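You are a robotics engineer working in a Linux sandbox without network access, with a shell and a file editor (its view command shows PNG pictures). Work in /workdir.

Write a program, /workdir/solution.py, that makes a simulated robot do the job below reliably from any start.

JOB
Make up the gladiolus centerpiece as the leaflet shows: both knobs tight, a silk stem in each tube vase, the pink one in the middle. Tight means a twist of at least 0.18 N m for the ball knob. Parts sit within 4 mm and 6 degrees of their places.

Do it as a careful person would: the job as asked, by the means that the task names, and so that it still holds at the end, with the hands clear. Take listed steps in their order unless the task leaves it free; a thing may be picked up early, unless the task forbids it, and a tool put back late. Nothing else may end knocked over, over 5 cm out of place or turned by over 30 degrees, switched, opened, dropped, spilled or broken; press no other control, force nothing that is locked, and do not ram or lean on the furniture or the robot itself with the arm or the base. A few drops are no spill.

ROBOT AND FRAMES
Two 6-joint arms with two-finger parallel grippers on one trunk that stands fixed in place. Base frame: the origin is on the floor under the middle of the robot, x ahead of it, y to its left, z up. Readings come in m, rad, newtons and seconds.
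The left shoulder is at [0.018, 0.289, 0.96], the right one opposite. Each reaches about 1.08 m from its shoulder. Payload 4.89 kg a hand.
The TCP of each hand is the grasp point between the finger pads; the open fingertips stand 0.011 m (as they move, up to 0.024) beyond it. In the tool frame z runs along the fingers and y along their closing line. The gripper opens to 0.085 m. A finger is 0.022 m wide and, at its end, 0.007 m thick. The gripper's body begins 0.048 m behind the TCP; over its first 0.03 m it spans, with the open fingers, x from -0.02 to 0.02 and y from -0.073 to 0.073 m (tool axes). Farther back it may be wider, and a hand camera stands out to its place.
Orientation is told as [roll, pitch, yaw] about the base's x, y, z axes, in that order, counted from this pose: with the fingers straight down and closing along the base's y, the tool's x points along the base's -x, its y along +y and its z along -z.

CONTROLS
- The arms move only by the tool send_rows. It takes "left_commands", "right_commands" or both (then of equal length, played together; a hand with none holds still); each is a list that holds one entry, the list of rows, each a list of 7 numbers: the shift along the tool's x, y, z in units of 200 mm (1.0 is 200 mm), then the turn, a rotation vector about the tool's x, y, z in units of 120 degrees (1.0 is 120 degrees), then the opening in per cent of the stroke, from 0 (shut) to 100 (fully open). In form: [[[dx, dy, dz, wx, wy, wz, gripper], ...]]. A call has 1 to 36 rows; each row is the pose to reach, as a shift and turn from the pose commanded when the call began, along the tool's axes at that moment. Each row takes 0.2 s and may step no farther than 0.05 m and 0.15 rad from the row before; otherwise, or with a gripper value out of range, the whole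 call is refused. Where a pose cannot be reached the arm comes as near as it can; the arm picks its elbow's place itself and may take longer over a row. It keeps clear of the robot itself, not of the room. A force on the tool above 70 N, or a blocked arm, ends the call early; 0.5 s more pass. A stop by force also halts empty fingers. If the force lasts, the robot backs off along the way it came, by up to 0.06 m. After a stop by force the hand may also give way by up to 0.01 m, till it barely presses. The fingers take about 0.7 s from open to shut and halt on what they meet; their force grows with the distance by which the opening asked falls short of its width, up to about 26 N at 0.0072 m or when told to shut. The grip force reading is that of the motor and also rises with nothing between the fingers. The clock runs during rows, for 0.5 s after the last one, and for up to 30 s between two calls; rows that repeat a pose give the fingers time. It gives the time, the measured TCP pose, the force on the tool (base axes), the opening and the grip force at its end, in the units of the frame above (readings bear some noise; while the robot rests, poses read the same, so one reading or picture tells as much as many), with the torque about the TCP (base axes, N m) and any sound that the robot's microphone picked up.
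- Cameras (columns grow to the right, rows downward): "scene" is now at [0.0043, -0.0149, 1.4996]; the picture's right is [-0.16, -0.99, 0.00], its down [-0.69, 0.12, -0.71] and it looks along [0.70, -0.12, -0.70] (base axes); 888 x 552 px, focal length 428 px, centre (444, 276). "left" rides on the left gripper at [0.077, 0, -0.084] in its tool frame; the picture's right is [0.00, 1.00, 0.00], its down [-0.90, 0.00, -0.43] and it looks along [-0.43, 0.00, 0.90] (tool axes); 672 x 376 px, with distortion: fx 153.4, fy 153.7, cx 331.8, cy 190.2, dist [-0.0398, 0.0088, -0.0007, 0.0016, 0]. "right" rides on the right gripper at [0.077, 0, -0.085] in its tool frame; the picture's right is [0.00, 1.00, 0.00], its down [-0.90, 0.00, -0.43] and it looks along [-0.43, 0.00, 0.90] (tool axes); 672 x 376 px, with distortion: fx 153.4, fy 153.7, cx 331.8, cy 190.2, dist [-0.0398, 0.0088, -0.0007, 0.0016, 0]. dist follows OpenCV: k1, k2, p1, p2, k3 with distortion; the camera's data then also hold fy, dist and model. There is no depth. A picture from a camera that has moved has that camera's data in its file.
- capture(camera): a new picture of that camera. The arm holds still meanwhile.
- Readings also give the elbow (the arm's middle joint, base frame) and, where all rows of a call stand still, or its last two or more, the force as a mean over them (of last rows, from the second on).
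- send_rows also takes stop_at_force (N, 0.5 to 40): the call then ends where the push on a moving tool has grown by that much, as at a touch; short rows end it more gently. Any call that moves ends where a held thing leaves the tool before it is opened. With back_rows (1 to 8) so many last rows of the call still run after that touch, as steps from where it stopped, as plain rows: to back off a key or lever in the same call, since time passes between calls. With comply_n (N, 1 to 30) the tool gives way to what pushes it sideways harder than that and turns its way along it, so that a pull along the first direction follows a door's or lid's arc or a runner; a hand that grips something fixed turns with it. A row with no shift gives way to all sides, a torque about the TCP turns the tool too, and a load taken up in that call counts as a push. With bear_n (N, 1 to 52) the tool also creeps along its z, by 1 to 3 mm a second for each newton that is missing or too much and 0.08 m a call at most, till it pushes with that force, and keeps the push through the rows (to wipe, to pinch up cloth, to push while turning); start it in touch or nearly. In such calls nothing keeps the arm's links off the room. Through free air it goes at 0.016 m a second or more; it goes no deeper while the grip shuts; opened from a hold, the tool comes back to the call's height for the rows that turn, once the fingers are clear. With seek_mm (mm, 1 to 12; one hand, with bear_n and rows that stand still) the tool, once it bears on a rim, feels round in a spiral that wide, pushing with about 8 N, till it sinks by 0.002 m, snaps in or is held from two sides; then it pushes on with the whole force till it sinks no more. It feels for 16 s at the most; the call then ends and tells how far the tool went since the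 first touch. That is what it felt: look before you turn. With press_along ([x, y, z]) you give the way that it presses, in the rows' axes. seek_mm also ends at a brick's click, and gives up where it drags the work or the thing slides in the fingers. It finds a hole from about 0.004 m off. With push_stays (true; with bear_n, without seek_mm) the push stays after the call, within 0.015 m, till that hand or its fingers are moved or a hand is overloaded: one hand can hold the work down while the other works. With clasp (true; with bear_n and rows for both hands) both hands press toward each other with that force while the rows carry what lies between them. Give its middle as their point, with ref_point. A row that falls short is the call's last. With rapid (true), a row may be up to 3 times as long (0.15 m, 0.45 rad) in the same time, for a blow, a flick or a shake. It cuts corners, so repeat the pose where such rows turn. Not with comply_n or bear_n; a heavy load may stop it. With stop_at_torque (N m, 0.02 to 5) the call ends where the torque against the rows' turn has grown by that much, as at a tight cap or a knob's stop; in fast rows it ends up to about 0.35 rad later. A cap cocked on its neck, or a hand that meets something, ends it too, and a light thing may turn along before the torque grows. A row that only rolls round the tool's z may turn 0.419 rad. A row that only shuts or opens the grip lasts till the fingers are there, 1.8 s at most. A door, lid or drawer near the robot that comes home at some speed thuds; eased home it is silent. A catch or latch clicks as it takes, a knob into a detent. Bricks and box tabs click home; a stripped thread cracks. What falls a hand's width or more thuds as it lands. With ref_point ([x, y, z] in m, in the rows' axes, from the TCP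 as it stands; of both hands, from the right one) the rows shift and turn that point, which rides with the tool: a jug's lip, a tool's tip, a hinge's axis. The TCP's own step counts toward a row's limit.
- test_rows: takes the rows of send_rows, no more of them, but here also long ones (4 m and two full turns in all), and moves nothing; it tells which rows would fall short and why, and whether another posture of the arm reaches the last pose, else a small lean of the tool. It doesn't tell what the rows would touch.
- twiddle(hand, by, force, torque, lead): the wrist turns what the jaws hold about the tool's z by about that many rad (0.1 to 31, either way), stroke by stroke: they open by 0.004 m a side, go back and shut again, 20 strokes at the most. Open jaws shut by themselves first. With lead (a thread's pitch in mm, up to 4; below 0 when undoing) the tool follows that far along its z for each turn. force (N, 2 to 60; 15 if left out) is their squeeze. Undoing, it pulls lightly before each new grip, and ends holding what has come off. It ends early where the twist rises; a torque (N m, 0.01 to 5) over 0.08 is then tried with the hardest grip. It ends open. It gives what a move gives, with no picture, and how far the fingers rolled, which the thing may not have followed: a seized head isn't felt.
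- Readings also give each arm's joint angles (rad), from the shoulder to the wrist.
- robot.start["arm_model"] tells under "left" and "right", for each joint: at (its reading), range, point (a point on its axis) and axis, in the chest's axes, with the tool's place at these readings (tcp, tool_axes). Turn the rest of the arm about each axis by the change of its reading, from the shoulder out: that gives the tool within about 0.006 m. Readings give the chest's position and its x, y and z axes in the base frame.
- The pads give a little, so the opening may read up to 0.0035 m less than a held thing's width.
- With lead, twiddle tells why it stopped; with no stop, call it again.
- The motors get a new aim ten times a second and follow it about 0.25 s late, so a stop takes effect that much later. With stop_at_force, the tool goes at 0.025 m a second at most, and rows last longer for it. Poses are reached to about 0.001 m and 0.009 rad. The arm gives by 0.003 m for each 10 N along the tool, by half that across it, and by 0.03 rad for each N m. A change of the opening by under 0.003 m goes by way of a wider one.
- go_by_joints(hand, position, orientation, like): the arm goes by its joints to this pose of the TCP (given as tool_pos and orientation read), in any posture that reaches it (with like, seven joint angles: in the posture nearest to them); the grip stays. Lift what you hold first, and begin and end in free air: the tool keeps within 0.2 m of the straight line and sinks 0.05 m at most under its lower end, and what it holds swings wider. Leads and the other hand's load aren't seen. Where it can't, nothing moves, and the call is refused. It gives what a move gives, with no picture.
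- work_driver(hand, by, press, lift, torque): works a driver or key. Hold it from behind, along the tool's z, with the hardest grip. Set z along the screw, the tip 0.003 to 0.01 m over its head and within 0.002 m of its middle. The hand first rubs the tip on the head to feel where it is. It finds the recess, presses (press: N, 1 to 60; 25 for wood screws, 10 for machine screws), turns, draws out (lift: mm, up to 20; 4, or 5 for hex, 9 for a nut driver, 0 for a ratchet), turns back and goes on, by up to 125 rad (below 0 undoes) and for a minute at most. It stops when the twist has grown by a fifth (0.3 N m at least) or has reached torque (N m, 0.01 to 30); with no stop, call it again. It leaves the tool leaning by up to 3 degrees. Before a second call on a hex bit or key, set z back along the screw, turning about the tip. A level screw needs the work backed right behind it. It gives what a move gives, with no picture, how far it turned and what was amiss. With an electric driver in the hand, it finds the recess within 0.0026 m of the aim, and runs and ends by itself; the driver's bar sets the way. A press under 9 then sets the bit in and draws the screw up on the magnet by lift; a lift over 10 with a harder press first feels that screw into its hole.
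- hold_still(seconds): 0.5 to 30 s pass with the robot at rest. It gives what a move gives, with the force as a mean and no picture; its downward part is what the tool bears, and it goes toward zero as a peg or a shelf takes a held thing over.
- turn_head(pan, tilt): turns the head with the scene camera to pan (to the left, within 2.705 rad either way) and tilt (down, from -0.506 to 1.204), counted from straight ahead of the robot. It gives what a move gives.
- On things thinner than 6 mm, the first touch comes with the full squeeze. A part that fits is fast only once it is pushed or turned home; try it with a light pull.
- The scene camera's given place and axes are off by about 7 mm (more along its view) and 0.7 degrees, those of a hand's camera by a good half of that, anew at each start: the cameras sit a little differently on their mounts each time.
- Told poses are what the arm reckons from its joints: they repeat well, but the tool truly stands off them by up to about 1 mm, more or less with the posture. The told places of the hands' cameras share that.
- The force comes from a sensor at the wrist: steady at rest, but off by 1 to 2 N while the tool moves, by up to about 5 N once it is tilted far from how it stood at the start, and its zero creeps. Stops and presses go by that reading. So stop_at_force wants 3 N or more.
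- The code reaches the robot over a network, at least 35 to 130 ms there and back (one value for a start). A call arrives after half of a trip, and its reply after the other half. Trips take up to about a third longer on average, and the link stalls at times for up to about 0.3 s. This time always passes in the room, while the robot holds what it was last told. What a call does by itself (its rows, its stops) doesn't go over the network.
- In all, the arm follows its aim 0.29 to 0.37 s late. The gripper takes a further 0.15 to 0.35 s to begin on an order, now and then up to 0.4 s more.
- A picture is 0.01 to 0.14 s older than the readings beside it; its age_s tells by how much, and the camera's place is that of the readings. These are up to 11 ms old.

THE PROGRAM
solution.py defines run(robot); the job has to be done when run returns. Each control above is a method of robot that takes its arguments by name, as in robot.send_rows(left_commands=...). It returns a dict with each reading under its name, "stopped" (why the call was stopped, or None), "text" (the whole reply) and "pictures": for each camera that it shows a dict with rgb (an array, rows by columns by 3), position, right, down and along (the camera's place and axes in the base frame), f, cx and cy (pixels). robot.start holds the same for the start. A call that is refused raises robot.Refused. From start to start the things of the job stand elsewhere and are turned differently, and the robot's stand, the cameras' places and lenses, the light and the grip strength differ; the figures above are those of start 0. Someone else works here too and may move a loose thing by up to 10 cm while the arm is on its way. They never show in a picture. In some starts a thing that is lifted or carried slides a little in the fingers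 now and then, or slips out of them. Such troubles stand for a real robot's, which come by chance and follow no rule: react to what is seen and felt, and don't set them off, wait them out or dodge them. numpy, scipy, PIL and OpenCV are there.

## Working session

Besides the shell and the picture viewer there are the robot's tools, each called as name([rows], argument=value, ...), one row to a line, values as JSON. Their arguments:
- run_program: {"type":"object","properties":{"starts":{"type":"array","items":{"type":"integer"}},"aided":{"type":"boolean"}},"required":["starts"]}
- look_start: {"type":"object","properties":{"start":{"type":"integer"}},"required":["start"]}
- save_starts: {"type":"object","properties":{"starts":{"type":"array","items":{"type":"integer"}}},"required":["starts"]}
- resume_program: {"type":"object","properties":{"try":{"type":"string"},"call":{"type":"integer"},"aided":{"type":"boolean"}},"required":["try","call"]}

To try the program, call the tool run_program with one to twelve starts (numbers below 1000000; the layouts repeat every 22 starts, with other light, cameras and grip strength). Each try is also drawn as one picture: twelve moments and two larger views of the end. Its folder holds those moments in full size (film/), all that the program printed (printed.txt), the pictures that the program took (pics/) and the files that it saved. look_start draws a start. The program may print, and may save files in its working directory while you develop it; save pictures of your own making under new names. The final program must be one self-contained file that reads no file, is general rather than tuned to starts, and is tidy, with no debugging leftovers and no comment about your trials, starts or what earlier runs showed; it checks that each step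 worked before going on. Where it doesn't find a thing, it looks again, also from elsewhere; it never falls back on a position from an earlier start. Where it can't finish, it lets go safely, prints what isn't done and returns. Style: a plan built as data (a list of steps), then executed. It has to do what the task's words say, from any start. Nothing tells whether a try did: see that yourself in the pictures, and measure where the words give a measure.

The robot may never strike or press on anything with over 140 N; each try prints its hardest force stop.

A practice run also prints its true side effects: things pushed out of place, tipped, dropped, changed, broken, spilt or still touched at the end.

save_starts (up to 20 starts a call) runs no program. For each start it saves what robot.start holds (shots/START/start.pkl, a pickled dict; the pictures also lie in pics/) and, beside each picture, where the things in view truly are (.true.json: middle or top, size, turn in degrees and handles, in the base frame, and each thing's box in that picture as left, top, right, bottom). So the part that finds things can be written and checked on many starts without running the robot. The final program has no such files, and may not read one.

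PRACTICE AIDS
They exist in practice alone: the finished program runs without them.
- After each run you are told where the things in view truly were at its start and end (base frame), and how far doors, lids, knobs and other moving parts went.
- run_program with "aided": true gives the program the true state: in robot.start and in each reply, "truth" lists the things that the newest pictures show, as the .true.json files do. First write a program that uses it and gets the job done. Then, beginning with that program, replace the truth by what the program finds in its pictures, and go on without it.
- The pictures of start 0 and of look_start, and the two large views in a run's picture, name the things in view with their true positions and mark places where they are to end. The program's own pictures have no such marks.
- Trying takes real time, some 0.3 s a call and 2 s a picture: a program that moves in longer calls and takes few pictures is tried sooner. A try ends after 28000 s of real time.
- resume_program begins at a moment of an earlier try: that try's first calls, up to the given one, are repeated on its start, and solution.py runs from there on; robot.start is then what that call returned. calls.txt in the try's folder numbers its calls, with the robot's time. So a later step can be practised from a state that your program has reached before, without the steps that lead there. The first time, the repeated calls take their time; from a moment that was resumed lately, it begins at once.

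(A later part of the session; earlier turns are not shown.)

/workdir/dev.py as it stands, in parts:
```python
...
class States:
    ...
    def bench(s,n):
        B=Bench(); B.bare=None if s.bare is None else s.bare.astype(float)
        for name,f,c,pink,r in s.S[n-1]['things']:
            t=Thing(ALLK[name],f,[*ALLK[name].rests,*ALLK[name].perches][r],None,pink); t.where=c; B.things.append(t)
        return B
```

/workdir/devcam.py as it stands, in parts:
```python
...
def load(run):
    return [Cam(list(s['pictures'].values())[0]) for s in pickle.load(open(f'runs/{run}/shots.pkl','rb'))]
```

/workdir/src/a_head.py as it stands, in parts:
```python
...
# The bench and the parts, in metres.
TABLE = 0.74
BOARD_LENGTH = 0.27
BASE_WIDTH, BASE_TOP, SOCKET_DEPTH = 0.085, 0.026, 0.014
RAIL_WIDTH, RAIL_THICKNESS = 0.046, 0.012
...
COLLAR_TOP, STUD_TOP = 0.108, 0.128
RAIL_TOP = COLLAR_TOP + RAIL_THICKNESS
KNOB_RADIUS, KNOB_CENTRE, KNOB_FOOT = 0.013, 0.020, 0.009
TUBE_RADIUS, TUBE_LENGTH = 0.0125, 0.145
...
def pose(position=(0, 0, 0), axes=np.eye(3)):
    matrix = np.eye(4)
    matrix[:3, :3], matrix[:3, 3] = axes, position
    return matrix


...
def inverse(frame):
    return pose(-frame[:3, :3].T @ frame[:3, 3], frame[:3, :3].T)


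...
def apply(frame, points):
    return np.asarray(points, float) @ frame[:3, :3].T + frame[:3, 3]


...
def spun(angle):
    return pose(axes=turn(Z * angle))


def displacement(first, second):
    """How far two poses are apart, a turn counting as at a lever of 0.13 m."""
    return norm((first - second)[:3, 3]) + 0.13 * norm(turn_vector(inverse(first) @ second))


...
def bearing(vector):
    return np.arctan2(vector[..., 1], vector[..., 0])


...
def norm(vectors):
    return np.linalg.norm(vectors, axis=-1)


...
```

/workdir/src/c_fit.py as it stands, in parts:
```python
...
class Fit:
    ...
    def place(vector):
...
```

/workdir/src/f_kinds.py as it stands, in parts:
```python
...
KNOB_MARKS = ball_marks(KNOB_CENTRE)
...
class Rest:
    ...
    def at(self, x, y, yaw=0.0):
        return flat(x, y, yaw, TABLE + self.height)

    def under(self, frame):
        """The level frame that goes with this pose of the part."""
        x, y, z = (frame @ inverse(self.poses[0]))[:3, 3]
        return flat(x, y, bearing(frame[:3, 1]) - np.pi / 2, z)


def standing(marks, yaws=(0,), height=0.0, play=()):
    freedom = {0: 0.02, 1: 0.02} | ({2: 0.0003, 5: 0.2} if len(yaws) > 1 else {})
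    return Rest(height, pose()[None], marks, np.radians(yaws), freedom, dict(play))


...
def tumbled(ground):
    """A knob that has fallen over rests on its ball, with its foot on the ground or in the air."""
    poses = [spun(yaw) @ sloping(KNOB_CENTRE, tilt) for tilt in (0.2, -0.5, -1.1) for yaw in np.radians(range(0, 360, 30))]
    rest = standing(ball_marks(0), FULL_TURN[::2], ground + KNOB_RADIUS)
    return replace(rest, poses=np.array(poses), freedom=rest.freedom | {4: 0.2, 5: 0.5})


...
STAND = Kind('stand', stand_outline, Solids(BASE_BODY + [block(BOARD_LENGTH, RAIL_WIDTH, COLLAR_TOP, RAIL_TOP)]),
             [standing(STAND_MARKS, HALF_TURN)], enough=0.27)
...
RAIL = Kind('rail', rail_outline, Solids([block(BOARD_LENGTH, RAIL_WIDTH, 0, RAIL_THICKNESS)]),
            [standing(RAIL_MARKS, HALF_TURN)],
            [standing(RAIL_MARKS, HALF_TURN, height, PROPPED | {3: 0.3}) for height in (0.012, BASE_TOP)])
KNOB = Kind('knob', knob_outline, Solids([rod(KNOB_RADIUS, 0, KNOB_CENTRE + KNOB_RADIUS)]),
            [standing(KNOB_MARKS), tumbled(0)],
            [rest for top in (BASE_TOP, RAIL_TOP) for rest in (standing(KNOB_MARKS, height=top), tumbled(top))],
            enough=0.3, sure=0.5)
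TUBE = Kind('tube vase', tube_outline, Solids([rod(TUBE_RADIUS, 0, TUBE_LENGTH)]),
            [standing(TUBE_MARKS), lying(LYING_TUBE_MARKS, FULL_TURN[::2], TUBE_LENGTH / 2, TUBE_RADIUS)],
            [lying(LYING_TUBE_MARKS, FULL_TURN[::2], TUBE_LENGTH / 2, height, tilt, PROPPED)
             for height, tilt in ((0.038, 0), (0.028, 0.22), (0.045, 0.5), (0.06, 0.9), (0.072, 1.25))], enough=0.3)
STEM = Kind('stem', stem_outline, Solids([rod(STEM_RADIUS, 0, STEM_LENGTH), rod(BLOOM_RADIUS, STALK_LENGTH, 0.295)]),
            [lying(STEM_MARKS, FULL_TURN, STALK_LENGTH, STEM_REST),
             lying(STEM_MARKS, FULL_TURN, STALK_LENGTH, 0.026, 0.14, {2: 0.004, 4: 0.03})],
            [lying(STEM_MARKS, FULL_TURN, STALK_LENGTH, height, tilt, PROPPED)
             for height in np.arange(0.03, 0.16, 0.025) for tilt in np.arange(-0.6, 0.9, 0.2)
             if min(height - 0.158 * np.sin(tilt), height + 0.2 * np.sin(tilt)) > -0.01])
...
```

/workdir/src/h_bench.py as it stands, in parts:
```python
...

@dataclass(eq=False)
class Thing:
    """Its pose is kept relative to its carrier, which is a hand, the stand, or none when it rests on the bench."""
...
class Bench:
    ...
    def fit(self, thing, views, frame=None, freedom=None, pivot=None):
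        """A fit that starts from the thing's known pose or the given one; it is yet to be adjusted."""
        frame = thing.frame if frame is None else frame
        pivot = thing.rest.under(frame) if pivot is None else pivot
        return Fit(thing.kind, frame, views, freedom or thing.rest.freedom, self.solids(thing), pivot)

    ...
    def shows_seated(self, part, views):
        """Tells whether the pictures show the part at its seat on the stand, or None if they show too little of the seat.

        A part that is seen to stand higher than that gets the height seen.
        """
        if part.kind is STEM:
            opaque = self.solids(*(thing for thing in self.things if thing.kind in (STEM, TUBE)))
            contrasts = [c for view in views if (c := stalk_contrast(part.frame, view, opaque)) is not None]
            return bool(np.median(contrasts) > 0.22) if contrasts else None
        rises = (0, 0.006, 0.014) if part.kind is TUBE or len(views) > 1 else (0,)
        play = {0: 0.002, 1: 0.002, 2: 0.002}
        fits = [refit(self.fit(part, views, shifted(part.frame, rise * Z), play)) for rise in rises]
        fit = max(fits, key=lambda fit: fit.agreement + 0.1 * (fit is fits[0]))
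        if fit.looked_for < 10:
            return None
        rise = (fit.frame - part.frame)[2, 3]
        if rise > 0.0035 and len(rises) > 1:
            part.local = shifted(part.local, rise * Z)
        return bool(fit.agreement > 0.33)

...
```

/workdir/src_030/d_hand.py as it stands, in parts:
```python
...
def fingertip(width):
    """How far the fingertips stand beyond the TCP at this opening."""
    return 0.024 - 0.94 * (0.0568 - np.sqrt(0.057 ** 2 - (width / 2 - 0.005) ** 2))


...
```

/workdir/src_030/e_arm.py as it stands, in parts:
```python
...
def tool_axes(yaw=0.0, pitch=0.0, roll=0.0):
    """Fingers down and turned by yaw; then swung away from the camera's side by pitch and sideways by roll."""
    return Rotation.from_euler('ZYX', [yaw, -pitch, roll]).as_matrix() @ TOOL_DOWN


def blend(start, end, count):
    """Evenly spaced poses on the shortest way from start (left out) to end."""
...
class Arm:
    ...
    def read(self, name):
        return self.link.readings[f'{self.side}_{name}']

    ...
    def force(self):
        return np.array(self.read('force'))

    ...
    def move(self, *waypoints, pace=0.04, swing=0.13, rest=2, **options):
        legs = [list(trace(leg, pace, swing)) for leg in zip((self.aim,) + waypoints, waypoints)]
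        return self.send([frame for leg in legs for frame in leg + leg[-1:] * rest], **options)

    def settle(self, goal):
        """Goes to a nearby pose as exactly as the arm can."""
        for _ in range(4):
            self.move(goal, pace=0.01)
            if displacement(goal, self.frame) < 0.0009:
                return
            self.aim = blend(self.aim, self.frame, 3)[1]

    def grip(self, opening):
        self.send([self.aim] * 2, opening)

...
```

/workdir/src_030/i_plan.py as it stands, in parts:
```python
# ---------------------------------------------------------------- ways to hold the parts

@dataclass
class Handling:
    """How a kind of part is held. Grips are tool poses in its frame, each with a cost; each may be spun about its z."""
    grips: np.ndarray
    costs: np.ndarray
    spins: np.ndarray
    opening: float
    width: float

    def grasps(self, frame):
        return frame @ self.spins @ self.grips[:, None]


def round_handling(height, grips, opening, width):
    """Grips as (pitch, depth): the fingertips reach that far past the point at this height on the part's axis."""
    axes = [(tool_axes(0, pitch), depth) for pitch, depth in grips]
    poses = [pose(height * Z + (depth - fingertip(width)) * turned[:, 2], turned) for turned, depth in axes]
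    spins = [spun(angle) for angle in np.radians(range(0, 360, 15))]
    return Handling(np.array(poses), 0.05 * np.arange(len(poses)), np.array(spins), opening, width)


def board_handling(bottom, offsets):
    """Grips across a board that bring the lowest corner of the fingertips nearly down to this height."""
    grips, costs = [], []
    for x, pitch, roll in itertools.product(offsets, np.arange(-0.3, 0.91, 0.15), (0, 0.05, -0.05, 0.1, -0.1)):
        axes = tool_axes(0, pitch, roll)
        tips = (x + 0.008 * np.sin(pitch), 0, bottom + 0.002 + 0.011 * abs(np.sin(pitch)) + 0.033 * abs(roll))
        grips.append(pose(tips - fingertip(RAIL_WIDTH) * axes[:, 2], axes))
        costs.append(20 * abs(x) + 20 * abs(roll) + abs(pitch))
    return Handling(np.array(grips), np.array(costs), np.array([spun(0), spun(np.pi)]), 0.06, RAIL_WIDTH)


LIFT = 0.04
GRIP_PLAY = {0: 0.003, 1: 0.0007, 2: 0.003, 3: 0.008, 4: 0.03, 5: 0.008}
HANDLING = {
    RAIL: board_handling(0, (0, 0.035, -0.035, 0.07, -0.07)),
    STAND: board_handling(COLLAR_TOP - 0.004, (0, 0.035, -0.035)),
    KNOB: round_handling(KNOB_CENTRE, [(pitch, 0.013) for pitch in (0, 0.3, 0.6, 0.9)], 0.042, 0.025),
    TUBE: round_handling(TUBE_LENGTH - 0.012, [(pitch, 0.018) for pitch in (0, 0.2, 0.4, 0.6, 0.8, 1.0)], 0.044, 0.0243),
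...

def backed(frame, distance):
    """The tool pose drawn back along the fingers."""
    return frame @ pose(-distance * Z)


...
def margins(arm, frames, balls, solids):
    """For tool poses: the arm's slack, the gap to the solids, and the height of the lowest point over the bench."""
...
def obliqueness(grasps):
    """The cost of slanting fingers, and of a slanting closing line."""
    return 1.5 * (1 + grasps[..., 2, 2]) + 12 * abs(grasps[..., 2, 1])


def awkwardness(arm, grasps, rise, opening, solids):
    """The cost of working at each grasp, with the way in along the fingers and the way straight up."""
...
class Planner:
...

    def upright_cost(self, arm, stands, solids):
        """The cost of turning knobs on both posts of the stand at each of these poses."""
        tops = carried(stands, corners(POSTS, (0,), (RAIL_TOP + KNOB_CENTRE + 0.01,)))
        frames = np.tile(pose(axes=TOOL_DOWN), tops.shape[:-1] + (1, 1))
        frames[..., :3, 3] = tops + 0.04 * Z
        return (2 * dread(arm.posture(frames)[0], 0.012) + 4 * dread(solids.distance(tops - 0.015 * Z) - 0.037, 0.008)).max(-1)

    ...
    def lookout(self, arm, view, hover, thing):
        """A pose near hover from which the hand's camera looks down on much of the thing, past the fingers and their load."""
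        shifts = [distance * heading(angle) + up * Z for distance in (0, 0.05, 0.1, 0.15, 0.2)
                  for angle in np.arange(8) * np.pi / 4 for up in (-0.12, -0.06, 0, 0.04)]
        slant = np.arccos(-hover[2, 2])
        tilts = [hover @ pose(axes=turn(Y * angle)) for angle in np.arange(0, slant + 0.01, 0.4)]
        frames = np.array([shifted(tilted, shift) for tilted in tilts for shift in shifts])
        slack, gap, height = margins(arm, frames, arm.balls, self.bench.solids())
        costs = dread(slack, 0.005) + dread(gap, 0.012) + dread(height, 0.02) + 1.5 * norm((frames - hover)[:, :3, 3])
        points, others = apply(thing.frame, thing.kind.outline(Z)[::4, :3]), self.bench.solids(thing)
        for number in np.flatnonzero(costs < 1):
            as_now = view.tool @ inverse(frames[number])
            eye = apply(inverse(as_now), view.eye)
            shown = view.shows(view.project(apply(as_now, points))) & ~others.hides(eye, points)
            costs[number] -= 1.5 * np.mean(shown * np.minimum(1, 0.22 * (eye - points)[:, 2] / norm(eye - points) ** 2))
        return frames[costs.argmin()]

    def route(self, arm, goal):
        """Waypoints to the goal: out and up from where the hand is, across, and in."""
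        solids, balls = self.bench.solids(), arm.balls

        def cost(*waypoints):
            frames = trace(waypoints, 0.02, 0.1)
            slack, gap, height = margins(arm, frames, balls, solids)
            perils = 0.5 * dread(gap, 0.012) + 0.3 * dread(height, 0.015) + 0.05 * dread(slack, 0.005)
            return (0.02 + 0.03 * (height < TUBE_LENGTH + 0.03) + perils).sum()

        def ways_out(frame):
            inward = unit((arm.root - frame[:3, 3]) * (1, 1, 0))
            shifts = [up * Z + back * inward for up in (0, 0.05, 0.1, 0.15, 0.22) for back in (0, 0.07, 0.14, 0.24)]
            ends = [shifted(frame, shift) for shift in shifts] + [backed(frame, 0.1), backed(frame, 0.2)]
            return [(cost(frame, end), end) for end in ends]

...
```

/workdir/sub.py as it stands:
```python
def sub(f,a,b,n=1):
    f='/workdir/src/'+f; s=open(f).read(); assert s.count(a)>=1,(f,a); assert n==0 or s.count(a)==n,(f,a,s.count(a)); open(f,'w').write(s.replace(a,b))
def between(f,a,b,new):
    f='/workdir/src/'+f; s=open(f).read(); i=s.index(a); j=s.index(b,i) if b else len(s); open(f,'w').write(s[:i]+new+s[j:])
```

```bash
cd /workdir && cat v/o1.txt | tail -2; python3 - <<'E'
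exec(open('sub.py').read())
sub('h_bench.py',"return bool(fit.agreement > 0.33)","return bool(fit.agreement > (0.5 if len(views) > 1 else 0.33))")
sub('f_kinds.py',"""            [standing(KNOB_MARKS), tumbled(0)],
            [rest for top in (BASE_TOP, RAIL_TOP) for rest in (standing(KNOB_MARKS, height=top), tumbled(top))],
""","""            [standing(KNOB_MARKS), tumbled(0)], [standing(KNOB_MARKS, height=BASE_TOP), tumbled(BASE_TOP)],
""")
between('i_plan.py',"# ---------------------------------------------------------------- ways to hold the parts","def backed(",'''# ---------------------------------------------------------------- ways to hold the parts

@dataclass
class Handling:
    """How a kind of part is held. Grips are tool poses in its frame, each with a cost; each may be spun about its z."""
    grips: np.ndarray
    costs: np.ndarray
    spins: np.ndarray
    opening: float
    width: float

    def grasps(self, frame):
        return frame @ self.spins @ self.grips[:, None]

    def only(self, *numbers):
        return replace(self, grips=self.grips[list(numbers)], costs=self.costs[list(numbers)])


def reaching(point, axes, depth, width):
    """The tool pose in which the fingertips reach so far past the point."""
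    return pose(point + (depth - fingertip(width)) * axes[:, 2], axes)


def round_handling(height, grips, opening, width):
    """Grips as (pitch, depth) on the point at this height on the part's axis."""
    poses = [reaching(height * Z, tool_axes(0, pitch), depth, width) for pitch, depth in grips]
    spins = [spun(angle) for angle in np.radians(range(0, 360, 15))]
    return Handling(np.array(poses), 0.05 * np.arange(len(poses)), np.array(spins), opening, width)


def board_handling(bottom, offsets):
    """Grips across a board that bring the lowest corner of the fingertips nearly down to this height."""
    grips, costs = [], []
    for x, pitch, roll in itertools.product(offsets, np.arange(-0.3, 0.91, 0.15), (0, 0.05, -0.05, 0.1, -0.1)):
        tips = (x + 0.008 * np.sin(pitch), 0, bottom + 0.002 + 0.011 * abs(np.sin(pitch)) + 0.033 * abs(roll))
        grips.append(reaching(tips, tool_axes(0, pitch, roll), 0, RAIL_WIDTH))
        costs.append(20 * abs(x) + 20 * abs(roll) + abs(pitch))
    return Handling(np.array(grips), np.array(costs), np.array([spun(0), spun(np.pi)]), 0.06, RAIL_WIDTH)


def fallen_handling(kind, frame):
    """Grips from above on a knob or a tube that lies at this pose; the fingertips nearly touch what it lies on."""
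    usual = HANDLING[kind]
    heights = (KNOB_CENTRE,) if kind is KNOB else TUBE_LENGTH - np.array([0.015, 0.04, 0.07])
    skews = (0, 0.45, -0.45) if kind is KNOB and frame[2, 2] > -0.2 else (0,)
    grips, costs = [], []
    for height, skew, yaw, pitch in itertools.product(heights, skews, (0, np.pi), np.arange(-0.75, 0.91, 0.15)):
        depth = (usual.width / 2 - 0.0014 - 0.011 * abs(np.sin(pitch))) / np.cos(pitch)
        axes = tool_axes(bearing(frame[:3, 2]) + yaw + skew, pitch)
        grips.append(inverse(frame) @ reaching(apply(frame, height * Z), axes, depth, usual.width))
        costs.append(abs(skew) + (0.011 - depth) / 0.005)
    return replace(usual, grips=np.array(grips), costs=np.array(costs), spins=pose()[None])


LIFT = 0.04
GRIP_PLAY = {0: 0.003, 1: 0.0007, 2: 0.003, 3: 0.008, 4: 0.03, 5: 0.008}
HANDLING = {
    RAIL: board_handling(0, (0, 0.035, -0.035, 0.07, -0.07)),
    STAND: board_handling(COLLAR_TOP - 0.004, (0, 0.035, -0.035)),
    KNOB: round_handling(KNOB_CENTRE, [(0, 0.017), (0, 0.013), (0.3, 0.015), (0.6, 0.013), (0.9, 0.013)], 0.042, 0.025),
    TUBE: round_handling(TUBE_LENGTH - 0.012, [(pitch, 0.018) for pitch in (0, 0.2, 0.4, 0.6, 0.8, 1.0)], 0.044, 0.0243),
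    STEM: round_handling(0.135, [(pitch, 0.016) for pitch in (1.27, 1.42, 1.57)], 0.03, 0.0074),
}
SEATING = HANDLING | {KNOB: HANDLING[KNOB].only(0), TUBE: HANDLING[TUBE].only(0, 1, 2, 3, 4)}
TURNING = HANDLING[KNOB].only(1)
# How a part is put down on the bench: ready to be taken to its seat, or as a stage in standing it up.
READY = {RAIL: RAIL.rests[0], KNOB: KNOB.rests[0], TUBE: TUBE.rests[0], STEM: STEM.rests[1]}
FALLEN = {KNOB: KNOB.rests[1], TUBE: TUBE.rests[1]}


# ---------------------------------------------------------------- choosing grasps and paths

def dread(margin, scale):
    """A cost that rises as a margin runs out."""
    return np.where(margin > 0, np.exp(-np.maximum(margin, 0) / scale), np.inf)


def brink(frames):
    """How much a part held at these poses would risk falling off the front of the bench."""
    return np.clip((BENCH_FRONT + 0.14 - frames[..., 0, 3]) / 0.1, 0, 3)


''')
sub('a_head.py',"TABLE = 0.74\n","TABLE, BENCH_FRONT = 0.74, 0.6\n")
between('i_plan.py',"@dataclass\nclass Place:","    def upright_cost(",'''def askew(grasps, frame):
    """The cost of looking at the stand end-on from these tool poses, when frame's x runs along it."""
    return 0.6 * (1 - abs(grasps[..., :3, 1] @ frame[:3, 0]))


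@dataclass
class Place:
    """Where a part is to go: its pose there, how it rests if that is on the bench, how far above it starts, and what takes it."""
    frame: np.ndarray
    rest: Rest = None
    rise: float = 0.05
    into: Thing = None


@dataclass
class Carry:
    """A way to take a thing to a place: the arm, and the grip with the spin in which it is picked up."""
    cost: float
    thing: Thing
    arm: Arm = None
    grip: np.ndarray = None
    spin: np.ndarray = None
    place: Place = None

    @property
    def grasp(self):
        return self.thing.frame @ self.spin @ self.grip


def cheapest(ways):
    return min(ways, key=lambda way: way.cost)


def is_fallen(kind, frame):
    return kind in FALLEN and frame[2, 2] < 0.95


def spot_at(rest, x, y):
    return Place(rest.at(x, y) @ rest.poses[0], rest)


class Planner:
    def __init__(self, arms, bench):
        self.arms, self.bench = arms, bench

    def direct(self, thing, frame, place):
        """The best way for one arm to take the thing from this pose to the place."""
        kind, here, there = thing.kind, self.bench.solids(thing), self.bench.solids(thing, place.into)
        if place.rest is None:
            handling = SEATING[kind]
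        else:
            handling = fallen_handling(kind, frame) if is_fallen(kind, frame) else HANDLING[kind]
        picks, ways = handling.grasps(frame), [Carry(np.inf, thing)]
        for arm in self.arms:
            costs = handling.costs[:, None] + obliqueness(picks) + awkwardness(arm, picks, LIFT, handling.opening, here)
            usable = np.isfinite(costs.min(1))
            if usable.any():
                puts = place.frame @ HANDLING[kind].spins @ handling.grips[usable, None]
                costs[usable] += awkwardness(arm, puts, place.rise, handling.opening, there).min(1, keepdims=True)
                grip, spin = np.unravel_index(costs.argmin(), costs.shape)
                ways.append(Carry(costs.min(), thing, arm, handling.grips[grip], handling.spins[spin], place))
        return cheapest(ways)

    def regrip(self, part, handling):
        """The best way to take hold of a part that is on the stand."""
        grasps, solids = handling.grasps(part.frame), self.bench.solids(part)
        costs = handling.costs[:, None] + obliqueness(grasps) + askew(grasps, part.carrier.frame)
        costs = costs + [awkwardness(arm, grasps, 0.02, handling.opening, solids) for arm in self.arms]
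        arm, grip, spin = np.unravel_index(costs.argmin(), costs.shape)
        return Carry(costs.min(), part, self.arms[arm], handling.grips[grip], handling.spins[spin])

    def free_spots(self, thing, rest, count=16):
        """Roomy places on the bench between the arms, none of them close to another."""
        xs, ys = np.arange(0.6, 0.95, 0.015), np.arange(-0.5, 0.3, 0.015)
        frames = np.array([rest.at(x, y, yaw) for x in xs for y in ys for yaw in rest.yaws[::5]]) @ rest.poses[0]
        room = self.bench.room(thing, frames)
        farthest = np.max([norm((frames[:, :3, 3] - arm.root)[:, :2]) for arm in self.arms], 0)
        costs = 4 * dread(room, 0.02) + np.exp((farthest - 0.92) / 0.1) + 0.5 * brink(frames) * (thing.kind in FALLEN)
        spots = []
        for number in np.argsort(costs):
            frame = frames[number]
            if len(spots) < count and room[number] > 0.012 and all(displacement(frame, s.frame) > 0.04 for s in spots):
                spots.append(Place(frame, rest))
        return spots

    def onward(self, thing, spot, place):
        """The cost of getting the thing from a spot on the bench to the place, standing it up on the way if it lies."""
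        if spot.rest is READY[thing.kind]:
            return self.direct(thing, spot.frame, place).cost
        upright = spot_at(READY[thing.kind], *spot.rest.under(spot.frame)[:2, 3])
        return self.direct(thing, spot.frame, upright).cost + 2 + self.onward(thing, upright, place)

    def carry(self, thing, place):
        """The way to the place, or else to a spot from where the thing can be taken there."""
        best, kind = self.direct(thing, thing.frame, place), thing.kind
        for rest, bearable in [(READY[kind], 6)] + [(FALLEN.get(kind), 14)] * int(is_fallen(kind, thing.frame)):
            for spot in self.free_spots(thing, rest) if best.cost > bearable else ():
                first = self.direct(thing, thing.frame, spot)
                first.cost += 2 + 4 * dread(self.bench.room(thing, spot.frame), 0.01)
                first.cost += (brink(spot.frame) + 2 * norm((spot.frame - thing.frame)[:3, 3])) * (kind in FALLEN)
                if first.cost < best.cost:
                    first.cost += self.onward(thing, spot, place)
                    best = cheapest([best, first])
        return best

    def aim_at(self, arm, place):
        """The cost of bringing the arm's load to the place, and the spin there that suits the arm best."""
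        handling, solids = HANDLING[arm.load.kind], self.bench.solids(place.into)
        grasps = place.frame @ handling.spins @ inverse(arm.load.local)
        costs = awkwardness(arm, grasps, place.rise, handling.opening, solids)
        costs += askew(grasps, place.frame) if place.rest is None else obliqueness(grasps)
        return costs.min(), handling.spins[costs.argmin()]

''')
sub('i_plan.py',"""        costs = dread(slack, 0.005) + dread(gap, 0.012) + dread(height, 0.02) + 1.5 * norm((frames - hover)[:, :3, 3])
""","""        costs = dread(slack, 0.005) + dread(gap, 0.012) + dread(height, 0.02) + 1.5 * norm((frames - hover)[:, :3, 3])
        costs += 0.5 * np.maximum(brink(frames) - brink(hover), 0)
""")
sub('i_plan.py',"""            return (0.02 + 0.03 * (height < TUBE_LENGTH + 0.03) + perils).sum()
""","""            return (0.02 + 0.03 * (height < TUBE_LENGTH + 0.03) + 0.03 * brink(frames) * is_laden + perils).sum()
""")
sub('i_plan.py',"solids, balls = self.bench.solids(), arm.balls\n\n        def cost","solids, balls, is_laden = self.bench.solids(), arm.balls, arm.load is not None\n\n        def cost")
sub('i_plan.py',"""            shifts = [up * Z + back * inward for up in (0, 0.05, 0.1, 0.15, 0.22) for back in (0, 0.07, 0.14, 0.24)]
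""","""            backs = (0, 0.07, 0.14, 0.24) + (-0.07,) * is_laden
            shifts = [up * Z + back * inward for up in (0, 0.05, 0.1, 0.15, 0.22) for back in backs]
""")
sub('i_plan.py',"""    def route(self, arm, goal):""","""    def is_clear(self, arm, frame):
        return min(margins(arm, frame[None], arm.balls, self.bench.solids())) > 0

    def route(self, arm, goal):""")
between('e_arm.py',"    def settle(self, goal):","    def grip(self",'''    def ease(self, goal, force=15, rest=2):
        """Goes to a nearby pose, but stops where something pushes back with this force. Tells whether it stopped."""
        return self.move(goal, pace=0.004, rest=rest, stop_at_force=force)

    def settle(self, goal):
        """Goes to a nearby pose as exactly as the arm can. Tells whether the way was free."""
        for _ in range(4):
            if self.ease(goal):
                return False
            if displacement(goal, self.frame) < 0.0009:
                break
            self.aim = blend(self.aim, self.frame, 3)[1]
        return True

''')
E
cat t13.py
```

```text
start16 stand 0.58 SEAT?tubeTrue[-0.07   0.     0.027] SEAT?tubeTrue[0.    0.    0.027] SEAT?tubeTrue[0.07  0.    0.027] |tube 0.82 |tube 0.76 0.73 0.95r1[b-137 t0.0] |stem 0.82 0.76P 0.40r2(e4) |knob 0.64 0.61 104s
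start7 stand 0.49 ok SEAT?tubeTrue[-0.07   0.     0.026] |tube 0.86 |tube 0.75 0.72 0.64 |stem 0.73P 0.77 0.76 |knob 0.57r1[b-141 t0.2] 24s
exec(open('t11.py').read().split("if __name__")[0])
KINDS={k.name:k for k in NAME}
class FakeArm(Arm):
    def __init__(s,side):
        s.side=side; s.inward=1 if side=='right' else -1; s.root=np.array([.06,-.42*s.inward,.96]); s.opening=.05; s.load=None
        s.aim=pose((.45,-.63*s.inward,1.15),tool_axes())
    frame=property(lambda s:s.aim); width=property(lambda s:.025)
def desc(c):
    g=c.grip; return '%s c%.1f p%.2f%s'%(c.arm.side[0],c.cost,np.arctan2(g[0,2],-g[2,2]),' x%.3f r%.2f'%(g[0,3],g[2,1]) if c.thing.kind is RAIL else '')
def dry(s,verbose=False):
    bare,th,st=pickle.load(open(f'v/bench{s}.pkl','rb')); B=Bench(); B.bare=bare
    B.things=[Thing(KINDS[n],f,KINDS[n].rests[0]) for n,f in th]
    arms=FakeArm('right'),FakeArm('left'); P=Planner(arms,B); out=[]
    def go(arm,goal):
        w=P.route(arm,goal); fr=trace([arm.aim]+w,.02,.1); sl,gap,h=margins(arm,fr,arm.balls,B.solids())
        if gap.min()<.01: out.append('(gap %.3f)'%gap.min())
        arm.aim=goal
    def bring(t,place):
        for k in range(3):
            c=P.carry(t,place); a=c.arm
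            if not np.isfinite(c.cost): raise Failed('no way '+t.kind.name)
            out.append(desc(c)+('' if c.place is place else ' via(%.2f,%.2f)'%tuple(c.place.frame[:2,3])))
            G=t.frame@c.spin@c.grip; a.opening=HANDLING[t.kind].opening
            go(a,within_reach(a,backed(G,.1))); a.aim=G; t.put(t.frame@c.spin,a); a.load=t; a.aim=shifted(G,.04*Z)
            _,spin=P.aim_at(a,c.place); end=c.place.frame@spin@inverse(t.local)
            if c.place is place:
                v=loadpic(picpath('027',56),None,HANDLING[t.kind].width); old=t.local; t.put(v.tool@old); t.cover(v,2); t.local,t.carrier=old,a
                hv=shifted(end,c.place.rise*Z); lo=P.lookout(a,v,hv,base); go(a,lo); out.append('look%s t%.1f'%(np.round((lo-hv)[:3,3],2),norm(turn_vector(inverse(lo)@hv))))
            go(a,shifted(end,c.place.rise*Z)); t.put(c.place.frame); a.load=None; a.aim=backed(end,.06)
            if c.place is place: return
    base=B.loose(BASE)[0]; rail=B.loose(RAIL)[0]
    try:
        bring(rail,Place(base.frame@pose(COLLAR_TOP*Z),.05)); B.things.remove(rail); base.kind=STAND
        c=P.slide(base)
        if c: out.append('slide '+desc(c)+str(np.round([*(c.place.frame-base.frame)[:2,3],wrap(yaw_of(c.place.frame)-yaw_of(base.frame))],2))); base.put(c.place.frame)
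        far=1 if base.frame[:3,0]@(base.frame[:3,3]-arms[0].root)>0 else -1
        out.append('K')
        for t,x in zip(B.loose(KNOB),POSTS): bring(t,Place(base.frame@pose((x,0,RAIL_TOP)),.04,1)); t.put(t.frame,base)
        out.append('T')
        for t,x in zip(B.loose(TUBE),HOLES[::-far]): bring(t,Place(base.frame@pose((x,0,.012)),.135)); t.put(t.frame,base)
        out.append('S')
        for t,x,u in zip(B.loose(STEM),HOLES[::-far],[u for u in B.things if u.kind is TUBE]): bring(t,Place(base.frame@pose((x,0,.037)),.14,None,u)); t.put(t.frame,base)
    except Failed as e: out.append('FAILED '+str(e))
    return out
if __name__=='__main__':
    for s in map(int,sys.argv[1:]):
        t0=time.time(); o=dry(s); print(s,' | '.join(o),round(time.time()-t0))
```

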